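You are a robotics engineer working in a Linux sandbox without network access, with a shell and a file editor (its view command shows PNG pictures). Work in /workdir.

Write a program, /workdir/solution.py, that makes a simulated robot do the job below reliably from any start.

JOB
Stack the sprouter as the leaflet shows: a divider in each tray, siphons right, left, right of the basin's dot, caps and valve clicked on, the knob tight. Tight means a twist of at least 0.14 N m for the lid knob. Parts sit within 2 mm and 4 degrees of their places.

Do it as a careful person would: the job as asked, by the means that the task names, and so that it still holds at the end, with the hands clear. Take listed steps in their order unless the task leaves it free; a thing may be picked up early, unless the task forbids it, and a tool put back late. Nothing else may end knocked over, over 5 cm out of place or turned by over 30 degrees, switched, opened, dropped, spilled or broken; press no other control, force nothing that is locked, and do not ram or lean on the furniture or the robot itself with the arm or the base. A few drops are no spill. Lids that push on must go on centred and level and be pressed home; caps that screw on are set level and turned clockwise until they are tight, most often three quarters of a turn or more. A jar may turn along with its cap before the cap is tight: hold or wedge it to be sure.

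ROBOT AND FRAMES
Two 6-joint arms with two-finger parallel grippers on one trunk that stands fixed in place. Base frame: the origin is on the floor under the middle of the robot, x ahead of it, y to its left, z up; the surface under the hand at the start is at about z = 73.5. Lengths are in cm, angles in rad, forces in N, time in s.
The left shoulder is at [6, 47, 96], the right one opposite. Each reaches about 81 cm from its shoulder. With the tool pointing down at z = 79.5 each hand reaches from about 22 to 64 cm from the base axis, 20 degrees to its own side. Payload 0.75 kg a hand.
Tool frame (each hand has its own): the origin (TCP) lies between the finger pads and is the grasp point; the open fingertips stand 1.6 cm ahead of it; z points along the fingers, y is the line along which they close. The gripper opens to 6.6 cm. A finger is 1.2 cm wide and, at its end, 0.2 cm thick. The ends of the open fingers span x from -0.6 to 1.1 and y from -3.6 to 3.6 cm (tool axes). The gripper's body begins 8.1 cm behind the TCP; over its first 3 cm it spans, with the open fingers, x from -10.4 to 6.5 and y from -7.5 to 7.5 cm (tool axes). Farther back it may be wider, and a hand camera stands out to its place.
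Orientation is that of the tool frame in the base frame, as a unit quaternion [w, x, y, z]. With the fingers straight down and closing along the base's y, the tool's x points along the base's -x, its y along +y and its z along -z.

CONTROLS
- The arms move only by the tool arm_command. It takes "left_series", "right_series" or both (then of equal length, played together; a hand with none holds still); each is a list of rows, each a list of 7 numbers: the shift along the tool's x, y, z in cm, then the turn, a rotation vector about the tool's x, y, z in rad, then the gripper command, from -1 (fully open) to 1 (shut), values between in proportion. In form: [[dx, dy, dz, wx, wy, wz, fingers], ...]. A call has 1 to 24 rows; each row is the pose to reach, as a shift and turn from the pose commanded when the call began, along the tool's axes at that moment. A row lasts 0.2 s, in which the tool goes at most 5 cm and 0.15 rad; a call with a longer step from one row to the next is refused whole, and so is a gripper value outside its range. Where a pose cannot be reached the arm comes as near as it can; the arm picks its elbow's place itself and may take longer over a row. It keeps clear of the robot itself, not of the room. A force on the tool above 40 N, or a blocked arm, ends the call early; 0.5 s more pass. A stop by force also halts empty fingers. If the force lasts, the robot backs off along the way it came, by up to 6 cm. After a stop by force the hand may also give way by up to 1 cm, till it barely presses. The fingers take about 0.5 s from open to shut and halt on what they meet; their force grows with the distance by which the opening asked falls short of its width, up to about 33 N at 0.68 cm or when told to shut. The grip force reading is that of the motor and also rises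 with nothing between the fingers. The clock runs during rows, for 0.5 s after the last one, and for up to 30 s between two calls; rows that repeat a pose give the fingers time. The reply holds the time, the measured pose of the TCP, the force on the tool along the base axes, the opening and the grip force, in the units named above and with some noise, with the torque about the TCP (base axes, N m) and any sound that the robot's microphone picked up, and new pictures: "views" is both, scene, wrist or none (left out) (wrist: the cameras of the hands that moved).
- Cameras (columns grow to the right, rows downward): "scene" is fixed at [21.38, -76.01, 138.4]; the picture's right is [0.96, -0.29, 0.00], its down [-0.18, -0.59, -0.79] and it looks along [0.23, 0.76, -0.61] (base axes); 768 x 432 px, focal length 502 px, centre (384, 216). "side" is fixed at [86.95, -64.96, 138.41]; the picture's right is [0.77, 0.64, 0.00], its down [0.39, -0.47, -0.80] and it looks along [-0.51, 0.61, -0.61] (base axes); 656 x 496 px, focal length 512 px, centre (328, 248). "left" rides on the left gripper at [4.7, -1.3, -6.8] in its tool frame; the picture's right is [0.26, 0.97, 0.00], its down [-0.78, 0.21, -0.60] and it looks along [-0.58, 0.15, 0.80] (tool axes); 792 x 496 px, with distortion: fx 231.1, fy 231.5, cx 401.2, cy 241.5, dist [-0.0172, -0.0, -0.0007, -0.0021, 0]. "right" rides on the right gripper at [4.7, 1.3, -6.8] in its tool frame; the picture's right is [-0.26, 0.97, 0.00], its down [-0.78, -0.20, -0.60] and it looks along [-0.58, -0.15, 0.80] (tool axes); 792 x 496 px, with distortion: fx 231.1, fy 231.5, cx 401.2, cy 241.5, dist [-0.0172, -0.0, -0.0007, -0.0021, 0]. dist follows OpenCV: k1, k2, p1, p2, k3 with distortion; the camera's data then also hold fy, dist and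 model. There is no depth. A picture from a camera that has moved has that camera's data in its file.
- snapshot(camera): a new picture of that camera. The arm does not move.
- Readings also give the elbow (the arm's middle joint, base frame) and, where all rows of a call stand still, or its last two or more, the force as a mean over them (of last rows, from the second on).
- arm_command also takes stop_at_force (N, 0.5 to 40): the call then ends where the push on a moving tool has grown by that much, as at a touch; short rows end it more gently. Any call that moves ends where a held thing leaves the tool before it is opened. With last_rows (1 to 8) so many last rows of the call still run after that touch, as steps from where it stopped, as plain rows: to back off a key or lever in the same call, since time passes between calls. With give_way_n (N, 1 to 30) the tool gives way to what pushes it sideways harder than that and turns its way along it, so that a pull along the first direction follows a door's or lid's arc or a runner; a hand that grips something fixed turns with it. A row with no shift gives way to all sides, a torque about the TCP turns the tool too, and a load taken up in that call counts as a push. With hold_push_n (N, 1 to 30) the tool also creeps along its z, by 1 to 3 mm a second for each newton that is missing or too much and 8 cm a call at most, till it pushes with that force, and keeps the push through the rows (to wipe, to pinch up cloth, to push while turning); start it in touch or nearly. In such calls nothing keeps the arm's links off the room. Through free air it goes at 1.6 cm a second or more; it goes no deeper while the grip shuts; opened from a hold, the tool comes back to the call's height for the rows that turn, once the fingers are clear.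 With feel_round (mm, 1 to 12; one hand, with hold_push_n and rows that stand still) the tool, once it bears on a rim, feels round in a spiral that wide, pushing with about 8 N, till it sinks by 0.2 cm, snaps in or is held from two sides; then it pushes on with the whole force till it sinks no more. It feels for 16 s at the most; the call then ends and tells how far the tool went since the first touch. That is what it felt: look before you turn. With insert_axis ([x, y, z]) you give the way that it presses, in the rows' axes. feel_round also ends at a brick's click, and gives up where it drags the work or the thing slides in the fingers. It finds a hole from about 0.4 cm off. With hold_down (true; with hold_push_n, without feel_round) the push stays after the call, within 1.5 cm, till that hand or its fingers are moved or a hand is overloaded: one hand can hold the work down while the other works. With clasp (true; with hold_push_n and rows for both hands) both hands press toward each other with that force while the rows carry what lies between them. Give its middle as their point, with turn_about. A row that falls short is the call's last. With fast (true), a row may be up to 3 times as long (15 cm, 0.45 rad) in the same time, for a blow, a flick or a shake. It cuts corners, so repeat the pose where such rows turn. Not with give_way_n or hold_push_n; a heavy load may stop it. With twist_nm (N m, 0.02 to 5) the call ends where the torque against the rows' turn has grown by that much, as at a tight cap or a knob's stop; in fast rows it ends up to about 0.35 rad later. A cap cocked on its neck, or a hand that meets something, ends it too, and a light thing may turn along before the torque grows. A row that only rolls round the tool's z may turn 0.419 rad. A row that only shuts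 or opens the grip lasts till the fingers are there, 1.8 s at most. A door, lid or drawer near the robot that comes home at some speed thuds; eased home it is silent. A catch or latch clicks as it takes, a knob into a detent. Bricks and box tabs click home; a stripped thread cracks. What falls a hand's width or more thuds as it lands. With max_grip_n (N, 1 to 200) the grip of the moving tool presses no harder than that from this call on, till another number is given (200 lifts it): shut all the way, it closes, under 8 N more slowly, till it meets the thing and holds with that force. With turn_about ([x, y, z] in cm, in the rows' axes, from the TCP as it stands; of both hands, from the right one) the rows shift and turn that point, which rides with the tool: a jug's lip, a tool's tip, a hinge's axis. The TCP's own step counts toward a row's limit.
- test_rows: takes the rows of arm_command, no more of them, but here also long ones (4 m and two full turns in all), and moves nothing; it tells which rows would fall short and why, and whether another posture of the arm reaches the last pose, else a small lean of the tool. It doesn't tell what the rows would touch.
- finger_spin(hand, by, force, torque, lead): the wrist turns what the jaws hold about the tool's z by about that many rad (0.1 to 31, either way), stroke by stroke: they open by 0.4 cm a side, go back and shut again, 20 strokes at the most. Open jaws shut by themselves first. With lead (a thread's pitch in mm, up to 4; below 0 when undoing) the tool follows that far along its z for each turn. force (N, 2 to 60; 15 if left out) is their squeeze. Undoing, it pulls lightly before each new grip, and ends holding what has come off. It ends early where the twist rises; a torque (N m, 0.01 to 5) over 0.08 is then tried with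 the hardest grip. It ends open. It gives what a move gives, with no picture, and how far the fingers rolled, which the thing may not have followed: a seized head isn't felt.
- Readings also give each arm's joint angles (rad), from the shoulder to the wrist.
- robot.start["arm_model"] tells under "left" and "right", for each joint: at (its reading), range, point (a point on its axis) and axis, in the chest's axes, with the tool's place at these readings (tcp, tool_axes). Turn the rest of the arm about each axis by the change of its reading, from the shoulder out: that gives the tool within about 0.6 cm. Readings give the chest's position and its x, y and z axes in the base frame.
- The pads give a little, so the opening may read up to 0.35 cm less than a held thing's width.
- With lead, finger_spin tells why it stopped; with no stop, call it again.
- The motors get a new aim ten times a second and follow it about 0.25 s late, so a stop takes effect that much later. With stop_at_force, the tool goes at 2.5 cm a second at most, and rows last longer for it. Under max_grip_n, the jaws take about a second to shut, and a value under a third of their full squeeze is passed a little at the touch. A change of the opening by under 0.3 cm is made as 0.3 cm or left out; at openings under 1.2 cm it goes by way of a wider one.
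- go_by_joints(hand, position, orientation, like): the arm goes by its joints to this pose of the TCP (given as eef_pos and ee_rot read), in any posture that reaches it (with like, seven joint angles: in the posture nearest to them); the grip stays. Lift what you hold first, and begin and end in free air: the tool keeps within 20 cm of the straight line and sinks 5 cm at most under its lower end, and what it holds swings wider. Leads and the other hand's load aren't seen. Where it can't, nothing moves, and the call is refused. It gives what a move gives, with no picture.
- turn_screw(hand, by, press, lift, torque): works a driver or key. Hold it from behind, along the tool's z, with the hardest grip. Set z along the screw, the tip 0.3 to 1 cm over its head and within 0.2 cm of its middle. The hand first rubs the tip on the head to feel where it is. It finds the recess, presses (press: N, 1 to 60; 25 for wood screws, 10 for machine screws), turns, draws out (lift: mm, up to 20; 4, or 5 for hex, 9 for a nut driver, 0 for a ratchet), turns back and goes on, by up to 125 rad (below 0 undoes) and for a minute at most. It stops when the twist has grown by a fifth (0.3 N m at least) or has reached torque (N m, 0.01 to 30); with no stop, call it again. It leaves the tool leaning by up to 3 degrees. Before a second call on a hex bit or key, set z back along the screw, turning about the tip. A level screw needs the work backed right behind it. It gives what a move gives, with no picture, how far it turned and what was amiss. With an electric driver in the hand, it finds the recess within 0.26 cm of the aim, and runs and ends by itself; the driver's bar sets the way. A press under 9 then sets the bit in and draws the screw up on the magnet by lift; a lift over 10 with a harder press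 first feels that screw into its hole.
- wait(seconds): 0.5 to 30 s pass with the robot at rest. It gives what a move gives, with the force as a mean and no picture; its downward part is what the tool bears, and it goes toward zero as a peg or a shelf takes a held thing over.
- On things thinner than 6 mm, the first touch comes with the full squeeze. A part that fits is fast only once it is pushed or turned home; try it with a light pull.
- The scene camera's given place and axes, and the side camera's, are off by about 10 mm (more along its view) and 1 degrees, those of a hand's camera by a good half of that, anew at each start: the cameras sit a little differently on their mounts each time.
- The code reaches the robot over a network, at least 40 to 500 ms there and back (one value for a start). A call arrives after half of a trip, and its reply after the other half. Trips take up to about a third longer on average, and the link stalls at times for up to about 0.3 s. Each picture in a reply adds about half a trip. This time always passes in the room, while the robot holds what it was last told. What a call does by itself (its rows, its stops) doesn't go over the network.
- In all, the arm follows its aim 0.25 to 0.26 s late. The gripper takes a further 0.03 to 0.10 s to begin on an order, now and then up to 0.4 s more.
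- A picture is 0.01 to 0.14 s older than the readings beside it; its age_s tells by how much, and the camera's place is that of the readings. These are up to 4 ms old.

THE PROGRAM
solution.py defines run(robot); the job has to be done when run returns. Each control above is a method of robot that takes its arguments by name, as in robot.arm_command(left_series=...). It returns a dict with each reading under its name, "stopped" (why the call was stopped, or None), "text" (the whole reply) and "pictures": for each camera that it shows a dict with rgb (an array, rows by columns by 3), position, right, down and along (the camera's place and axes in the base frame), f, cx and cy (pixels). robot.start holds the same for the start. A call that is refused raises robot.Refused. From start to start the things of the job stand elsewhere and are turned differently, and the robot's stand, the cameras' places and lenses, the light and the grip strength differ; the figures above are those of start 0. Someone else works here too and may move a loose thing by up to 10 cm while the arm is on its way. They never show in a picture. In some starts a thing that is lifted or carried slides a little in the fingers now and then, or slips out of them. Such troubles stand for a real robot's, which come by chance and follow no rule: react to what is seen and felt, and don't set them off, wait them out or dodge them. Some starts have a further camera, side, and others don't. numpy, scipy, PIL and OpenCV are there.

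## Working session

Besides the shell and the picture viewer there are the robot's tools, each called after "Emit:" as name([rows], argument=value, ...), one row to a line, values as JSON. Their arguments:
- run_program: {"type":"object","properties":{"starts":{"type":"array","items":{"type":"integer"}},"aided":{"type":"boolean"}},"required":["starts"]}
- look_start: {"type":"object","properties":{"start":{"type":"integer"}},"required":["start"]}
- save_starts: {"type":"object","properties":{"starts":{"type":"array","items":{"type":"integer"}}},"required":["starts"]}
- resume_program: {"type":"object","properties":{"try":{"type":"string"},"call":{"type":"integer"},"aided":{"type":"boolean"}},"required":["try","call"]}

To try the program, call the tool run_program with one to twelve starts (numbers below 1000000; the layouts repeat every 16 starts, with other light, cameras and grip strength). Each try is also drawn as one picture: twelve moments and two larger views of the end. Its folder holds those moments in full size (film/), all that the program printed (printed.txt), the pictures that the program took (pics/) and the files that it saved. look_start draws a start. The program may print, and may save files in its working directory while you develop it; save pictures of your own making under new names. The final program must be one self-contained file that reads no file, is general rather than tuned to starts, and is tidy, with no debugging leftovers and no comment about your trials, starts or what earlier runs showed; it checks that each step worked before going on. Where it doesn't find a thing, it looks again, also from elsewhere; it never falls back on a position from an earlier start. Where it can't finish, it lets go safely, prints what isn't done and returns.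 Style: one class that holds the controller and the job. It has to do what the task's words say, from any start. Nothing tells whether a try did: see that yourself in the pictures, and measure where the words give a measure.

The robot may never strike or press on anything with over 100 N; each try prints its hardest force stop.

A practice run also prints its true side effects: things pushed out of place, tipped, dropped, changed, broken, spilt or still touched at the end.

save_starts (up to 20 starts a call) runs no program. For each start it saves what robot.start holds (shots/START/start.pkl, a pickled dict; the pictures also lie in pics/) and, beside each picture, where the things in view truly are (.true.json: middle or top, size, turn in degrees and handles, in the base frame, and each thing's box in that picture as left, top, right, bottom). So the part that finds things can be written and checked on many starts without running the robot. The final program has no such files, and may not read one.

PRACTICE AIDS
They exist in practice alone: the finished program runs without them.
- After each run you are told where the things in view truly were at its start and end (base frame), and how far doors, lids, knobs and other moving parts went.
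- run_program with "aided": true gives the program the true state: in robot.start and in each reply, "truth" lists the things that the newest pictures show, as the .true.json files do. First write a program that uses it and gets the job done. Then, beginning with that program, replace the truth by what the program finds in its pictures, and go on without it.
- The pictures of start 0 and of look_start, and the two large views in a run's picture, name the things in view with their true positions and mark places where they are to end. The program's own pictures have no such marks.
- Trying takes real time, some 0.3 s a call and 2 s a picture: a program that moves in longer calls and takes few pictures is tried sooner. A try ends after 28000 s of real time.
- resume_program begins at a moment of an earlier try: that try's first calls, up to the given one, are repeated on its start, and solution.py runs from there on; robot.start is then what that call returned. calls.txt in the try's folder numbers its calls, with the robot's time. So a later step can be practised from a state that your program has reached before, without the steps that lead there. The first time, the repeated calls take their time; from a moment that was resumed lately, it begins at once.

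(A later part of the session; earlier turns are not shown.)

Emit:
run_program(starts=[27,29,43,18,19,20,21,23,28,38], aided=true)

```text
start 27: the program ran to its end; ended at 1154 s after 542 calls; force stops 0; side effects: none; picture: runs/024_start27/film.png
truly, at the start (base frame, cm): sprouter basin middle [45.1, 12.7, 75.5], turned -108.0 degrees; seed tray middle [38.8, 34.9, 76.3], turned -98.0 degrees; tray divider middle [50.8, -17.5, 75.6], turned -95.0 degrees; seed tray middle [41.9, 52.6, 76.3], turned 69.0 degrees; tray divider middle [50.5, -21.0, 75.6], turned -95.0 degrees; seed tray middle [53.7, 32.9, 76.3], turned -98.0 degrees; tray divider middle [50.2, -24.5, 75.6], turned -95.0 degrees; water tank middle [60.2, 52.6, 76.8], turned -7.0 degrees; sprouter lid middle [55.2, -6.8, 76.1], turned -100.0 degrees; siphon cap middle [41.1, -3.0, 75.5], turned -95.0 degrees; siphon cap middle [40.6, -8.0, 75.5], turned -95.0 degrees; siphon cap middle [40.2, -13.0, 75.5], turned -95.0 degrees; drip valve middle [35.7, -0.6, 75.5], turned -18.0 degrees; lid knob middle [30.7, -13.0, 75.9], turned 127.0 degrees; sprouter parts board middle [44.7, -13.4, 74.4], turned -95.0 degrees; sprouter parts board middle [47.3, 41.1, 74.0], turned -98.0 degrees
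truly, at the end (base frame, cm): sprouter basin middle [34.3, 10.9, 75.5], turned -75.0 degrees; seed tray middle [34.3, 10.8, 78.8], turned -75.0 degrees; tray divider middle [34.3, 10.9, 78.7], turned -75.0 degrees; seed tray middle [34.4, 10.8, 85.0], turned -75.0 degrees; tray divider middle [34.3, 10.9, 81.8], turned -75.0 degrees; seed tray middle [34.3, 10.8, 81.9], turned 105.0 degrees; tray divider middle [34.4, 10.8, 84.9], turned -75.0 degrees; water tank middle [34.3, 10.8, 88.6], turned -75.0 degrees; sprouter lid middle [34.4, 10.7, 92.0], turned -76.0 degrees; siphon cap middle [35.0, 8.1, 78.6], turned -80.0 degrees; siphon cap middle [33.6, 13.5, 81.7], turned 39.0 degrees; siphon cap middle [35.1, 8.1, 84.8], turned -141.0 degrees; drip valve middle [34.3, 10.8, 88.3], turned -63.0 degrees; lid knob middle [34.4, 10.7, 94.1], turned 141.0 degrees; sprouter parts board middle [47.3, 41.1, 74.0], turned -98.0 degrees; napkin middle [63.1, -44.4, 75.7], its own corners [[73.9, -44.6, 74.1], [64.1, -40.8, 73.5], [52.1, -41.8, 73.6], [61.0, -50.2, 73.6]], 16% lying open
Mishap: the cap did not click

start 29: the program ran to its end; ended at 1187 s after 521 calls; force stops 0; side effects: none; picture: runs/024_start29/film.png
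truly, at the start (base frame, cm): sprouter basin middle [49.2, 14.9, 75.5], turned -93.0 degrees; seed tray middle [38.0, 38.8, 76.3], turned -99.0 degrees; tray divider middle [52.1, -21.2, 75.6], turned -92.0 degrees; seed tray middle [40.4, 61.3, 76.1], turned -158.0 degrees; tray divider middle [52.0, -24.7, 75.6], turned -92.0 degrees; seed tray middle [52.8, 36.4, 76.3], turned -99.0 degrees; tray divider middle [51.9, -28.1, 75.6], turned -92.0 degrees; water tank middle [60.2, 56.1, 76.8], turned -14.0 degrees; sprouter lid middle [52.4, -1.8, 75.9], turned -13.0 degrees; siphon cap middle [41.5, -7.3, 75.5], turned -92.0 degrees; siphon cap middle [41.0, -13.9, 75.3], turned 179.0 degrees; siphon cap middle [41.2, -17.3, 75.5], turned -92.0 degrees; drip valve middle [37.0, -10.2, 75.5], turned 91.0 degrees; lid knob middle [35.6, -25.1, 75.9], turned -89.0 degrees; sprouter parts board middle [45.7, -17.5, 74.4], turned -92.0 degrees; sprouter parts board middle [46.6, 44.8, 74.0], turned -99.0 degrees
truly, at the end (base frame, cm): sprouter basin middle [32.9, 4.1, 75.5], turned -89.0 degrees; seed tray middle [32.9, 4.2, 78.8], turned -89.0 degrees; tray divider middle [32.9, 4.1, 78.7], turned 91.0 degrees; seed tray middle [32.9, 4.2, 85.0], turned -89.0 degrees; tray divider middle [32.9, 4.2, 81.8], turned -89.0 degrees; seed tray middle [32.9, 4.2, 81.9], turned 91.0 degrees; tray divider middle [33.0, 4.2, 84.9], turned -89.0 degrees; water tank middle [33.0, 4.3, 88.6], turned 91.0 degrees; sprouter lid middle [33.0, 4.3, 92.0], turned -90.0 degrees; siphon cap middle [32.9, 1.4, 78.6], turned -91.0 degrees; siphon cap middle [33.0, 1.4, 84.8], turned 4.0 degrees; siphon cap middle [32.8, 7.0, 81.7], turned 149.0 degrees; drip valve middle [33.0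, 4.3, 88.3], turned 162.0 degrees; lid knob middle [33.0, 4.3, 94.1], turned 151.0 degrees; sprouter parts board middle [46.6, 44.8, 74.0], turned -99.0 degrees; sprouter parts board middle [45.7, -17.5, 74.4], turned -92.0 degrees

start 43: the program ran to its end; ended at 1397 s after 636 calls; force stops 0; side effects: none; picture: runs/024_start43/film.png
truly, at the start (base frame, cm): sprouter basin middle [45.1, 12.7, 75.5], turned -108.0 degrees; seed tray middle [38.8, 34.9, 76.3], turned -98.0 degrees; tray divider middle [50.8, -17.5, 75.6], turned -95.0 degrees; seed tray middle [41.9, 52.6, 76.3], turned 69.0 degrees; tray divider middle [50.5, -21.0, 75.6], turned -95.0 degrees; seed tray middle [53.7, 32.9, 76.3], turned -98.0 degrees; tray divider middle [50.2, -24.5, 75.6], turned -95.0 degrees; water tank middle [60.2, 52.6, 76.8], turned -7.0 degrees; sprouter lid middle [55.2, -6.8, 76.1], turned -100.0 degrees; siphon cap middle [41.1, -3.0, 75.5], turned -95.0 degrees; siphon cap middle [40.6, -8.0, 75.5], turned -95.0 degrees; siphon cap middle [40.2, -13.0, 75.5], turned -95.0 degrees; drip valve middle [35.7, -0.6, 75.5], turned -18.0 degrees; lid knob middle [30.7, -13.0, 75.9], turned 127.0 degrees; sprouter parts board middle [47.3, 41.1, 74.0], turned -98.0 degrees; sprouter parts board middle [44.7, -13.4, 74.4], turned -95.0 degrees
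truly, at the end (base frame, cm): sprouter basin middle [34.3, 11.1, 75.5], turned -74.0 degrees; seed tray middle [34.4, 11.1, 78.8], turned -74.0 degrees; tray divider middle [34.4, 11.1, 78.7], turned -74.0 degrees; seed tray middle [34.5, 11.0, 85.0], turned -75.0 degrees; tray divider middle [34.5, 11.1, 81.8], turned -75.0 degrees; seed tray middle [34.4, 11.1, 81.9], turned 105.0 degrees; tray divider middle [34.5, 11.1, 84.9], turned -75.0 degrees; water tank middle [34.5, 11.0, 88.6], turned 15.0 degrees; sprouter lid middle [34.5, 11.0, 92.0], turned -75.0 degrees; siphon cap middle [35.1, 8.4, 78.6], turned -79.0 degrees; siphon cap middle [33.7, 13.8, 81.7], turned 41.0 degrees; siphon cap middle [35.2, 8.3, 84.8], turned -138.0 degrees; drip valve middle [34.5, 11.0, 88.3], turned -56.0 degrees; lid knob middle [34.5, 11.0, 94.1], turned 147.0 degrees; sprouter parts board middle [47.3, 41.1, 74.0], turned -98.0 degrees; napkin middle [63.1, -44.4, 75.7], its own corners [[73.9, -44.6, 74.1], [64.1, -40.8, 73.5], [52.1, -41.8, 73.6], [61.0, -50.2, 73.6]], 16% lying open
Mishap: the tray is not where it was
Mishap: the cap does not go in
Mishap: the cap did not click

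start 18: the program ran to its end; ended at 1214 s after 541 calls; force stops 0; side effects: none; picture: runs/024_start18/film.png
truly, at the start (base frame, cm): sprouter basin middle [51.8, -0.3, 75.5], turned -100.0 degrees; seed tray middle [42.7, 23.2, 76.3], turned -87.0 degrees; tray divider middle [56.1, -36.4, 75.6], turned -91.0 degrees; seed tray middle [38.4, 45.7, 76.1], turned 48.0 degrees; tray divider middle [56.0, -39.9, 75.6], turned -91.0 degrees; seed tray middle [57.6, 24.1, 76.3], turned -87.0 degrees; tray divider middle [56.0, -43.4, 75.6], turned -91.0 degrees; water tank middle [56.8, 38.7, 76.8], turned -87.0 degrees; sprouter lid middle [56.1, -16.0, 75.8], turned 179.0 degrees; siphon cap middle [45.2, -22.8, 75.5], turned -91.0 degrees; siphon cap middle [45.2, -27.8, 75.5], turned -91.0 degrees; siphon cap middle [45.1, -32.8, 75.5], turned -91.0 degrees; drip valve middle [31.1, -29.3, 74.5], turned -159.0 degrees; lid knob middle [35.3, -39.8, 75.9], turned 40.0 degrees; sprouter parts board middle [49.6, -32.8, 74.4], turned -91.0 degrees; sprouter parts board middle [49.7, 30.9, 74.0], turned -87.0 degrees
truly, at the end (base frame, cm): sprouter basin middle [37.3, -2.5, 75.5], turned -89.0 degrees; seed tray middle [37.3, -2.5, 78.8], turned -89.0 degrees; tray divider middle [37.3, -2.5, 78.7], turned 91.0 degrees; seed tray middle [37.2, -2.5, 85.0], turned -89.0 degrees; tray divider middle [37.2, -2.5, 81.8], turned 91.0 degrees; seed tray middle [37.2, -2.5, 81.9], turned 91.0 degrees; tray divider middle [37.2, -2.5, 84.9], turned 91.0 degrees; water tank middle [37.2, -2.5, 88.6], turned 91.0 degrees; sprouter lid middle [37.1, -2.5, 92.0], turned -180.0 degrees; drip valve middle [37.2, -2.5, 88.3], turned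 148.0 degrees; lid knob middle [37.1, -2.5, 94.1], turned -74.0 degrees; sprouter parts board middle [49.6, -32.8, 74.4], turned -91.0 degrees; sprouter parts board middle [49.7, 30.9, 74.0], turned -87.0 degrees
Mishap: the basin is not where it was
Mishap: the arm was stopped
Mishap: the lid is not where it was

start 19: the program ran to its end; ended at 1354 s after 542 calls; force stops 0; side effects: none; picture: runs/024_start19/film.png
truly, at the start (base frame, cm): sprouter basin middle [48.7, -5.6, 75.5], turned -106.0 degrees; seed tray middle [41.6, 18.9, 76.3], turned -81.0 degrees; tray divider middle [53.4, -36.9, 75.6], turned -85.0 degrees; seed tray middle [38.9, 34.7, 76.3], turned 93.0 degrees; tray divider middle [53.7, -40.4, 75.6], turned -85.0 degrees; seed tray middle [56.4, 21.2, 76.3], turned -81.0 degrees; tray divider middle [54.0, -43.9, 75.6], turned -85.0 degrees; water tank middle [54.7, 43.5, 76.6], turned -113.0 degrees; sprouter lid middle [57.9, -28.3, 76.1], turned -83.0 degrees; siphon cap middle [41.2, -24.4, 75.5], turned -85.0 degrees; siphon cap middle [41.7, -29.4, 75.5], turned -85.0 degrees; siphon cap middle [39.5, -33.9, 75.3], turned -139.0 degrees; drip valve middle [31.2, -29.8, 75.5], turned -154.0 degrees; lid knob middle [35.9, -42.6, 75.9], turned -66.0 degrees; sprouter parts board middle [46.6, -34.0, 74.4], turned -85.0 degrees; sprouter parts board middle [47.9, 27.3, 74.0], turned -81.0 degrees
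truly, at the end (base frame, cm): sprouter basin middle [33.4, -2.4, 75.5], turned -94.0 degrees; seed tray middle [33.5, -2.3, 78.8], turned -94.0 degrees; tray divider middle [33.5, -2.3, 78.7], turned 86.0 degrees; seed tray middle [33.5, -2.3, 85.0], turned -94.0 degrees; tray divider middle [33.5, -2.3, 81.8], turned -94.0 degrees; seed tray middle [33.5, -2.3, 81.9], turned 86.0 degrees; tray divider middle [33.6, -2.3, 84.9], turned 86.0 degrees; water tank middle [33.5, -2.3, 88.6], turned 86.0 degrees; sprouter lid middle [33.5, -2.3, 92.0], turned 175.0 degrees; siphon cap middle [33.3, -5.1, 78.6], turned -119.0 degrees; siphon cap middle [33.7, 0.5, 81.7], turned 91.0 degrees; siphon cap middle [33.3, -5.1, 84.8], turned 127.0 degrees; drip valve middle [33.5, -2.3, 88.3], turned 157.0 degrees; lid knob middle [33.5, -2.3, 94.1], turned 132.0 degrees; sprouter parts board middle [46.6, -34.0, 74.4], turned -85.0 degrees; sprouter parts board middle [47.9, 27.3, 74.0], turned -81.0 degrees
Mishap: the knob is not where it was

start 20: the program ran to its end; ended at 1224 s after 504 calls; force stops 0; side effects: none; picture: runs/024_start20/film.png
truly, at the start (base frame, cm): sprouter basin middle [46.1, 2.2, 75.5], turned -79.0 degrees; seed tray middle [40.2, 25.3, 76.3], turned -86.0 degrees; tray divider middle [52.0, -30.4, 75.6], turned -94.0 degrees; seed tray middle [34.9, 47.2, 76.1], turned 5.0 degrees; tray divider middle [51.8, -33.9, 75.6], turned -94.0 degrees; seed tray middle [55.2, 26.3, 76.3], turned -86.0 degrees; tray divider middle [51.5, -37.4, 75.6], turned -94.0 degrees; water tank middle [55.3, 44.5, 76.8], turned 30.0 degrees; sprouter lid middle [50.4, -21.3, 76.1], turned -178.0 degrees; siphon cap middle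 [42.1, -16.2, 75.5], turned -94.0 degrees; siphon cap middle [41.7, -21.1, 75.5], turned -94.0 degrees; siphon cap middle [41.3, -26.1, 75.5], turned -94.0 degrees; drip valve middle [37.7, -13.1, 75.5], turned -173.0 degrees; lid knob middle [37.0, -25.6, 75.9], turned 166.0 degrees; sprouter parts board middle [47.3, 33.1, 74.0], turned -86.0 degrees; sprouter parts board middle [45.8, -26.5, 74.4], turned -94.0 degrees
truly, at the end (base frame, cm): sprouter basin middle [32.9, -2.0, 75.5], turned -88.0 degrees; seed tray middle [32.9, -2.0, 78.8], turned -89.0 degrees; tray divider middle [32.9, -2.0, 78.7], turned -89.0 degrees; seed tray middle [32.9, -2.0, 85.0], turned -90.0 degrees; tray divider middle [33.0, -2.0, 81.8], turned -89.0 degrees; seed tray middle [32.9, -2.0, 81.9], turned 91.0 degrees; tray divider middle [32.9, -2.0, 84.9], turned 90.0 degrees; water tank middle [32.9, -2.0, 88.6], turned -90.0 degrees; sprouter lid middle [32.9, -2.0, 92.0], turned 179.0 degrees; siphon cap middle [33.0, -4.8, 78.6], turned -92.0 degrees; siphon cap middle [32.9, 0.8, 81.7], turned 87.0 degrees; siphon cap middle [32.9, -4.8, 84.8], turned -123.0 degrees; drip valve middle [32.9, -2.0, 88.3], turned 25.0 degrees; lid knob middle [32.9, -2.0, 94.1], turned -135.0 degrees; sprouter parts board middle [47.3, 33.1, 74.0], turned -86.0 degrees; sprouter parts board middle [45.8, -26.5, 74.4], turned -94.0 degrees

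start 21: the program ran to its end; ended at 1150 s after 532 calls; force stops 0; side effects: none; picture: runs/024_start21/film.png
truly, at the start (base frame, cm): sprouter basin middle [47.7, -7.5, 75.5], turned -89.0 degrees; seed tray middle [36.9, 19.9, 76.3], turned -94.0 degrees; tray divider middle [52.6, -40.0, 75.6], turned -87.0 degrees; seed tray middle [36.5, 42.9, 76.1], turned -17.0 degrees; tray divider middle [52.8, -43.5, 75.6], turned -87.0 degrees; seed tray middle [51.9, 18.8, 76.3], turned -94.0 degrees; tray divider middle [53.0, -47.0, 75.6], turned -87.0 degrees; water tank middle [56.8, 38.6, 76.8], turned -77.0 degrees; sprouter lid middle [51.9, -23.4, 76.1], turned -148.0 degrees; siphon cap middle [37.0, -26.2, 75.3], turned -145.0 degrees; siphon cap middle [40.1, -30.9, 75.3], turned 11.0 degrees; siphon cap middle [41.5, -37.0, 75.5], turned -87.0 degrees; drip valve middle [35.1, -29.8, 75.9], turned -87.0 degrees; lid knob middle [34.0, -43.8, 75.9], turned 47.0 degrees; sprouter parts board middle [46.0, -36.8, 74.4], turned -87.0 degrees; sprouter parts board middle [45.0, 26.6, 74.0], turned -94.0 degrees
truly, at the end (base frame, cm): sprouter basin middle [33.3, -2.3, 75.5], turned -92.0 degrees; seed tray middle [33.3, -2.3, 78.8], turned -93.0 degrees; tray divider middle [33.3, -2.3, 78.7], turned 87.0 degrees; seed tray middle [33.4, -2.3, 85.0], turned -93.0 degrees; tray divider middle [33.3, -2.3, 81.8], turned -93.0 degrees; seed tray middle [33.3, -2.3, 81.9], turned 87.0 degrees; tray divider middle [33.4, -2.3, 84.9], turned 87.0 degrees; water tank middle [33.4, -2.3, 88.6], turned -93.0 degrees; sprouter lid middle [33.4, -2.3, 92.0], turned -94.0 degrees; siphon cap middle [33.2, -5.1, 84.8], turned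 -92.0 degrees; siphon cap middle [33.1, -5.1, 78.6], turned 55.0 degrees; siphon cap middle [33.5, 0.5, 81.7], turned -92.0 degrees; drip valve middle [33.4, -2.3, 88.3], turned -61.0 degrees; lid knob middle [33.4, -2.3, 94.1], turned 43.0 degrees; sprouter parts board middle [46.0, -36.8, 74.4], turned -87.0 degrees; sprouter parts board middle [45.0, 26.6, 74.0], turned -94.0 degrees

start 23: the program ran to its end; ended at 1340 s after 549 calls; force stops 0; side effects: none; picture: runs/024_start23/film.png
truly, at the start (base frame, cm): sprouter basin middle [47.4, -1.1, 75.5], turned -90.0 degrees; seed tray middle [37.7, 24.4, 76.3], turned -94.0 degrees; tray divider middle [52.5, -35.5, 75.6], turned -90.0 degrees; seed tray middle [35.7, 47.3, 76.1], turned 156.0 degrees; tray divider middle [52.5, -39.0, 75.6], turned -90.0 degrees; seed tray middle [52.7, 23.4, 76.3], turned -94.0 degrees; tray divider middle [52.5, -42.5, 75.6], turned -90.0 degrees; water tank middle [56.2, 45.1, 76.7], turned 141.0 degrees; sprouter lid middle [55.5, -17.1, 76.0], turned 135.0 degrees; siphon cap middle [41.5, -22.0, 75.5], turned -90.0 degrees; siphon cap middle [41.5, -27.0, 75.5], turned -90.0 degrees; siphon cap middle [42.0, -35.2, 75.3], turned 13.0 degrees; drip valve middle [32.6, -22.2, 75.5], turned -138.0 degrees; lid knob middle [32.9, -34.2, 75.9], turned -81.0 degrees; sprouter parts board middle [46.0, -32.0, 74.4], turned -90.0 degrees
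truly, at the end (base frame, cm): sprouter basin middle [32.3, -2.1, 75.5], turned -91.0 degrees; seed tray middle [32.3, -2.0, 78.8], turned -91.0 degrees; tray divider middle [32.3, -2.0, 78.7], turned 89.0 degrees; seed tray middle [32.3, -2.0, 85.0], turned -92.0 degrees; tray divider middle [32.4, -2.0, 81.8], turned -92.0 degrees; seed tray middle [32.3, -2.0, 81.9], turned 88.0 degrees; tray divider middle [32.4, -2.0, 84.9], turned -92.0 degrees; water tank middle [32.3, -2.0, 88.6], turned -2.0 degrees; sprouter lid middle [32.3, -2.0, 92.0], turned 177.0 degrees; siphon cap middle [32.2, -4.8, 78.6], turned -89.0 degrees; siphon cap middle [32.4, 0.8, 81.7], turned -88.0 degrees; siphon cap middle [32.2, -4.8, 84.8], turned 13.0 degrees; drip valve middle [32.3, -2.0, 88.3], turned 17.0 degrees; lid knob middle [32.3, -2.0, 94.1], turned -84.0 degrees; sprouter parts board middle [45.7, 31.2, 74.0], turned -94.0 degrees; sprouter parts board middle [46.0, -32.0, 74.4], turned -90.0 degrees
Mishap: the cap is not where it was

start 28: the program ran to its end; ended at 1273 s after 521 calls; force stops 0; side effects: none; picture: runs/024_start28/film.png
truly, at the start (base frame, cm): sprouter basin middle [48.5, 2.2, 75.5], turned -86.0 degrees; seed tray middle [40.1, 25.9, 76.3], turned -88.0 degrees; tray divider middle [52.3, -33.0, 75.6], turned -87.0 degrees; seed tray middle [39.3, 44.1, 76.3], turned 126.0 degrees; tray divider middle [52.5, -36.5, 75.6], turned -87.0 degrees; seed tray middle [55.1, 26.4, 76.3], turned -88.0 degrees; tray divider middle [52.7, -40.0, 75.6], turned -87.0 degrees; water tank middle [62.9, 42.0, 76.7], turned 162.0 degrees; sprouter lid middle [55.2, -22.4, 76.1], turned 82.0 degrees; siphon cap middle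 [40.5, -20.2, 75.5], turned -87.0 degrees; siphon cap middle [40.8, -25.2, 75.5], turned -87.0 degrees; siphon cap middle [41.1, -30.2, 75.5], turned -87.0 degrees; drip valve middle [27.4, -25.3, 74.5], turned -180.0 degrees; lid knob middle [38.1, -37.8, 75.9], turned 59.0 degrees; sprouter parts board middle [45.6, -29.9, 74.4], turned -87.0 degrees; sprouter parts board middle [47.3, 33.4, 74.0], turned -88.0 degrees
truly, at the end (base frame, cm): sprouter basin middle [32.8, -1.7, 75.5], turned -88.0 degrees; seed tray middle [32.9, -1.7, 78.8], turned -88.0 degrees; tray divider middle [32.9, -1.7, 78.7], turned 92.0 degrees; seed tray middle [32.9, -1.6, 85.0], turned -88.0 degrees; tray divider middle [32.9, -1.7, 81.8], turned -88.0 degrees; seed tray middle [32.9, -1.7, 81.9], turned 92.0 degrees; tray divider middle [33.0, -1.6, 84.9], turned 92.0 degrees; water tank middle [33.0, -1.7, 88.6], turned 92.0 degrees; sprouter lid middle [33.0, -1.7, 92.0], turned 91.0 degrees; siphon cap middle [33.0, -4.5, 78.6], turned -85.0 degrees; siphon cap middle [32.8, 1.1, 81.7], turned 94.0 degrees; siphon cap middle [33.0, -4.4, 84.8], turned -88.0 degrees; drip valve middle [33.0, -1.7, 88.3], turned -32.0 degrees; lid knob middle [33.0, -1.7, 94.1], turned -150.0 degrees; sprouter parts board middle [47.3, 33.4, 74.0], turned -88.0 degrees; sprouter parts board middle [45.6, -29.9, 74.4], turned -87.0 degrees
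Mishap: the divider is not where it was

start 38: the program ran to its end; ended at 1427 s after 552 calls; force stops 0; side effects: none; picture: runs/024_start38/film.png
truly, at the start (base frame, cm): sprouter basin middle [50.7, -0.7, 75.5], turned -105.0 degrees; seed tray middle [42.2, 22.6, 76.3], turned -91.0 degrees; tray divider middle [58.0, -38.2, 75.6], turned -90.0 degrees; seed tray middle [41.7, 39.9, 76.3], turned -55.0 degrees; tray divider middle [58.0, -41.7, 75.6], turned -90.0 degrees; seed tray middle [57.2, 22.4, 76.3], turned -91.0 degrees; tray divider middle [58.0, -45.2, 75.6], turned -90.0 degrees; water tank middle [61.9, 43.6, 76.7], turned 90.0 degrees; sprouter lid middle [59.7, -22.7, 76.1], turned -137.0 degrees; siphon cap middle [47.0, -24.7, 75.5], turned -90.0 degrees; siphon cap middle [44.0, -28.5, 75.3], turned 99.0 degrees; siphon cap middle [47.0, -34.7, 75.5], turned -90.0 degrees; drip valve middle [34.4, -31.5, 74.5], turned 173.0 degrees; lid knob middle [41.5, -33.9, 75.9], turned 83.0 degrees; sprouter parts board middle [51.5, -34.7, 74.4], turned -90.0 degrees; sprouter parts board middle [49.8, 29.8, 74.0], turned -91.0 degrees
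truly, at the end (base frame, cm): sprouter basin middle [37.1, -3.2, 75.5], turned -91.0 degrees; seed tray middle [37.1, -3.2, 78.8], turned -92.0 degrees; tray divider middle [37.2, -3.2, 78.7], turned 88.0 degrees; seed tray middle [37.1, -3.2, 85.0], turned -93.0 degrees; tray divider middle [37.1, -3.1, 81.8], turned -92.0 degrees; seed tray middle [37.1, -3.2, 81.9], turned 88.0 degrees; tray divider middle [37.1, -3.2, 84.9], turned 88.0 degrees; water tank middle [37.1, -3.1, 88.6], turned -3.0 degrees; sprouter lid middle [37.1, -3.1, 92.0], turned -93.0 degrees; siphon cap middle [37.0, -6.0, 78.6], turned -122.0 degrees; siphon cap middle [37.2, -0.4, 81.7], turned 18.0 degrees; siphon cap middle [37.0, -6.0, 84.8], turned -95.0 degrees; drip valve middle [37.1, -3.1, 88.3], turned 7.0 degrees; lid knob middle [37.1, -3.1, 94.1], turned 18.0 degrees; sprouter parts board middle [51.4, -34.9, 74.4], turned -91.0 degrees; sprouter parts board middle [49.8, 29.8, 74.0], turned -91.0 degrees
Mishap: the valve is not where it was
```

```bash
cd /workdir; ls; wc -l src/*.py; cp -r src src_v24; for s in 27 43 18; do echo == $s; grep "GRAB\|MISHAP\|SEARCH" runs/024_start$s/dbg.txt | cut -c1-200; done
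```

```text
__pycache__
dev
exp
fin
pics
runs
shots
show_true.py
solution.py
src
src_old15
src_v19
src_v22
start0
v
  173 src/a_head.py
  212 src/b_shapes.py
  206 src/c_see.py
  164 src/d_find.py
  209 src/e_move.py
  156 src/f_plan.py
   73 src/g_start.py
  258 src/h_handle.py
  238 src/i_job.py
 1689 total
== 27
43 GRAB basin left [45.3 12.5 75.6] lean 0 to [34.4 10.8 75.6]
63 GRAB valve right [35.7 -0.7 75.6] lean 0 to [35.2 -7.6 75.6]
80 GRAB valve right [35.3 -7.6 75.6] lean 45 to [ 33.6 -21.2  76. ]
99 GRAB tray left [39.1 34.7 76.4] lean 0 to [34.4 10.9 78.9]
119 GRAB cap left [41.1 -3.  75.4] lean 12 to [35.1  8.1 79. ]
142 GRAB divider right [ 50.6 -17.7  75.8] lean 24 to [34.4 10.8 78.7]
166 GRAB tray left [54.  32.5 76.2] lean 0 to [34.4 10.8 82. ]
187 GRAB cap left [40.6 -8.  75.4] lean 24 to [33.7 13.5 82. ]
213 GRAB divider right [ 50.3 -21.2  75.8] lean 24 to [34.3 10.8 81.8]
238 GRAB tray left [42.3 52.3 76.4] lean 0 to [34.3 10.8 85.1]
261 GRAB cap right [ 40.1 -13.1  75.5] lean 24 to [35.1  8.1 85.1]
285 MISHAP Mishap('the cap did not click')
290 GRAB cap left [35.1  8.  84.9] lean 0 to [35.   8.2 85.2]
307 GRAB divider right [ 50.  -24.7  75.7] lean 24 to [34.3 10.9 85.1]
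330 GRAB tank left [60.5 52.3 76.7] lean 0 to [34.3 10.9 88.7]
354 GRAB valve right [ 33.6 -21.2  76. ] lean 24 to [34.4 10.9 88.8]
379 GRAB lid right [55.2 -7.  76.3] lean 24 to [34.3 10.9 92.2]
405 GRAB knob left [ 30.7 -12.9  75.7] lean 24 to [34.3 10.7 94.7]
431 GRAB knob left [34.5 10.6 94.3] lean 0 to [34.5 10.6 94.3]
445 GRAB knob left [34.5 10.6 94.3] lean 0 to [34.5 10.6 94.3]
458 GRAB knob left [34.5 10.6 94.3] lean 0 to [34.5 10.6 94.3]
470 GRAB knob left [34.5 10.6 94.3] lean 0 to [34.5 10.6 94.3]
486 GRAB knob left [34.5 10.6 94.3] lean 0 to [34.5 10.6 94.3]
502 GRAB knob left [34.5 10.6 94.3] lean 0 to [34.5 10.6 94.3]
516 GRAB knob left [34.5 10.6 94.3] lean 0 to [34.5 10.6 94.3]
== 43
45 GRAB basin left [45.3 12.4 75.6] lean 0 to [34.4 10.8 75.5]
64 GRAB valve right [35.8 -0.8 75.6] lean 0 to [ 44.8 -13.2  75.5]
82 GRAB valve right [ 45.  -13.2  75.5] lean 45 to [ 37.6 -18.8  75.9]
99 GRAB tray left [39.2 34.7 76.4] lean 0 to [34.4 10.9 78.9]
101 MISHAP Mishap('the tray is not where it was')
107 SEARCH tray True [40.9 37.3 76.4] [-0.01 -0.    1.  ] [([40.4, 37.5, 76.3], 0), ([41.9, 52.6, 76.3], 0), ([53.7, 32.9, 76.3], 0)]
109 GRAB tray left [40.8 37.3 76.4] lean 0 to [34.4 10.9 78.9]
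127 GRAB cap left [41.1 -3.2 75.5] lean 12 to [35.1  8.2 79. ]
152 GRAB divider right [ 50.7 -17.8  75.7] lean 24 to [34.4 10.9 78.8]
177 GRAB tray left [54.  32.6 76.4] lean 0 to [34.5 10.8 81.9]
199 GRAB cap left [40.7 -8.1 75.5] lean 24 to [33.7 13.6 82.1]
227 GRAB divider right [ 50.3 -21.3  75.7] lean 24 to [34.3 10.9 81.8]
251 GRAB tray left [42.4 52.4 76.3] lean 0 to [34.5 10.9 85. ]
274 GRAB cap right [ 40.1 -13.2  75.4] lean 24 to [35.2  8.2 85.1]
334 MISHAP Mishap('the cap does not go in')
342 GRAB cap right [ 39.8 -12.9  75.5] lean 24 to [35.3  8.4 85.1]
411 MISHAP Mishap('the cap did not click')
416 GRAB cap left [35.3  8.4 84.9] lean 0 to [35.3  8.4 85.1]
431 GRAB divider right [ 50.2 -24.7  75.4] lean 24 to [34.6 11.1 85. ]
455 GRAB tank left [60.7 52.4 76.8] lean 0 to [34.5 11.  88.7]
475 GRAB valve right [ 37.5 -18.5  75.8] lean 24 to [34.5 11.1 88.9]
496 GRAB lid right [55.2 -7.  76.2] lean 24 to [34.5 11.  92.1]
518 GRAB knob left [ 30.7 -13.   75.9] lean 24 to [34.5 11.1 94.6]
542 GRAB knob left [34.7 10.9 94.3] lean 0 to [34.7 10.9 94.3]
556 GRAB knob left [34.7 10.9 94.3] lean 0 to [34.7 10.9 94.3]
568 GRAB knob left [34.7 10.9 94.3] lean 0 to [34.7 10.9 94.3]
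580 GRAB knob left [34.7 10.9 94.3] lean 0 to [34.7 10.9 94.3]
592 GRAB knob left [34.7 10.9 94.3] lean 0 to [34.7 10.9 94.3]
604 GRAB knob left [34.7 10.9 94.3] lean 0 to [34.7 10.9 94.3]
614 GRAB knob left [34.7 10.9 94.3] lean 0 to [34.7 10.9 94.3]
== 18
41 GRAB basin right [51.3 -0.6 75.5] lean 12 to [36.8 -2.8 75.5]
43 MISHAP Mishap('the basin is not where it was')
50 SEARCH basin True [45.2  7.2 75.6] [-0.   -0.01  1.  ] [([45.5, 7.4, 75.5], 0)]
55 GRAB basin left [45.1  7.2 75.5] lean 0 to [36.8 -2.8 75.5]
78 GRAB valve right [ 30.6 -29.4  74.4] lean 0 to [ 38.4 -33.2  75.5]
99 GRAB valve right [ 38.6 -33.2  75.5] lean 45 to [ 38.4 -29.2  75.9]
116 GRAB tray left [42.2 22.9 76.3] lean 0 to [36.9 -2.7 78.8]
138 GRAB cap right [ 44.7 -23.   75.3] lean 0 to [37.  -5.6 78.9]
161 GRAB divider right [ 55.5 -36.6  75.5] lean 0 to [36.9 -2.7 78.7]
184 GRAB tray left [57.1 23.8 76.4] lean 12 to [36.9 -2.7 81.9]
209 GRAB cap right [ 44.6 -28.   75.4] lean 0 to [36.8  0.  81.9]
235 GRAB divider right [ 55.4 -40.1  75.5] lean 0 to [36.9 -2.6 81.8]
261 GRAB tray left [37.9 45.4 76.2] lean 6 to [36.9 -2.7 85. ]
284 GRAB cap right [ 44.5 -32.9  75.4] lean 0 to [36.9 -5.6 85.1]
311 GRAB divider right [ 55.4 -43.6  75.5] lean 0 to [36.7 -2.6 84.9]
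334 GRAB tank left [56.2 38.4 76.8] lean 0 to [36.8 -2.6 88.6]
360 GRAB valve right [ 38.4 -29.3  75.7] lean 0 to [36.8 -2.7 88.8]
383 GRAB lid right [ 55.7 -16.3  75.7] lean 10 to [36.7 -2.6 92. ]
391 MISHAP Mishap('the arm was stopped')
391 MISHAP Mishap('the lid is not where it was')
399 SEARCH lid True [ 56.  -15.6  75.8] [0.01 0.12 0.99] [([56.4, -15.5, 75.7], 6)]
402 GRAB lid right [ 55.9 -15.7  75.7] lean 10 to [36.7 -2.6 92. ]
422 GRAB knob right [ 34.7 -40.   75.7] lean 0 to [36.8 -2.5 94.5]
448 GRAB knob right [36.7 -2.6 94.3] lean 0 to [36.7 -2.6 94.3]
458 GRAB knob right [36.7 -2.6 94.3] lean 0 to [36.7 -2.6 94.3]
470 GRAB knob right [36.7 -2.6 94.3] lean 0 to [36.7 -2.6 94.3]
482 GRAB knob right [36.7 -2.6 94.3] lean 0 to [36.7 -2.6 94.3]
494 GRAB knob right [36.7 -2.6 94.3] lean 0 to [36.7 -2.6 94.3]
506 GRAB knob right [36.7 -2.6 94.3] lean 0 to [36.7 -2.6 94.3]
517 GRAB knob right [36.7 -2.6 94.3] lean 0 to [36.7 -2.6 94.3]
```

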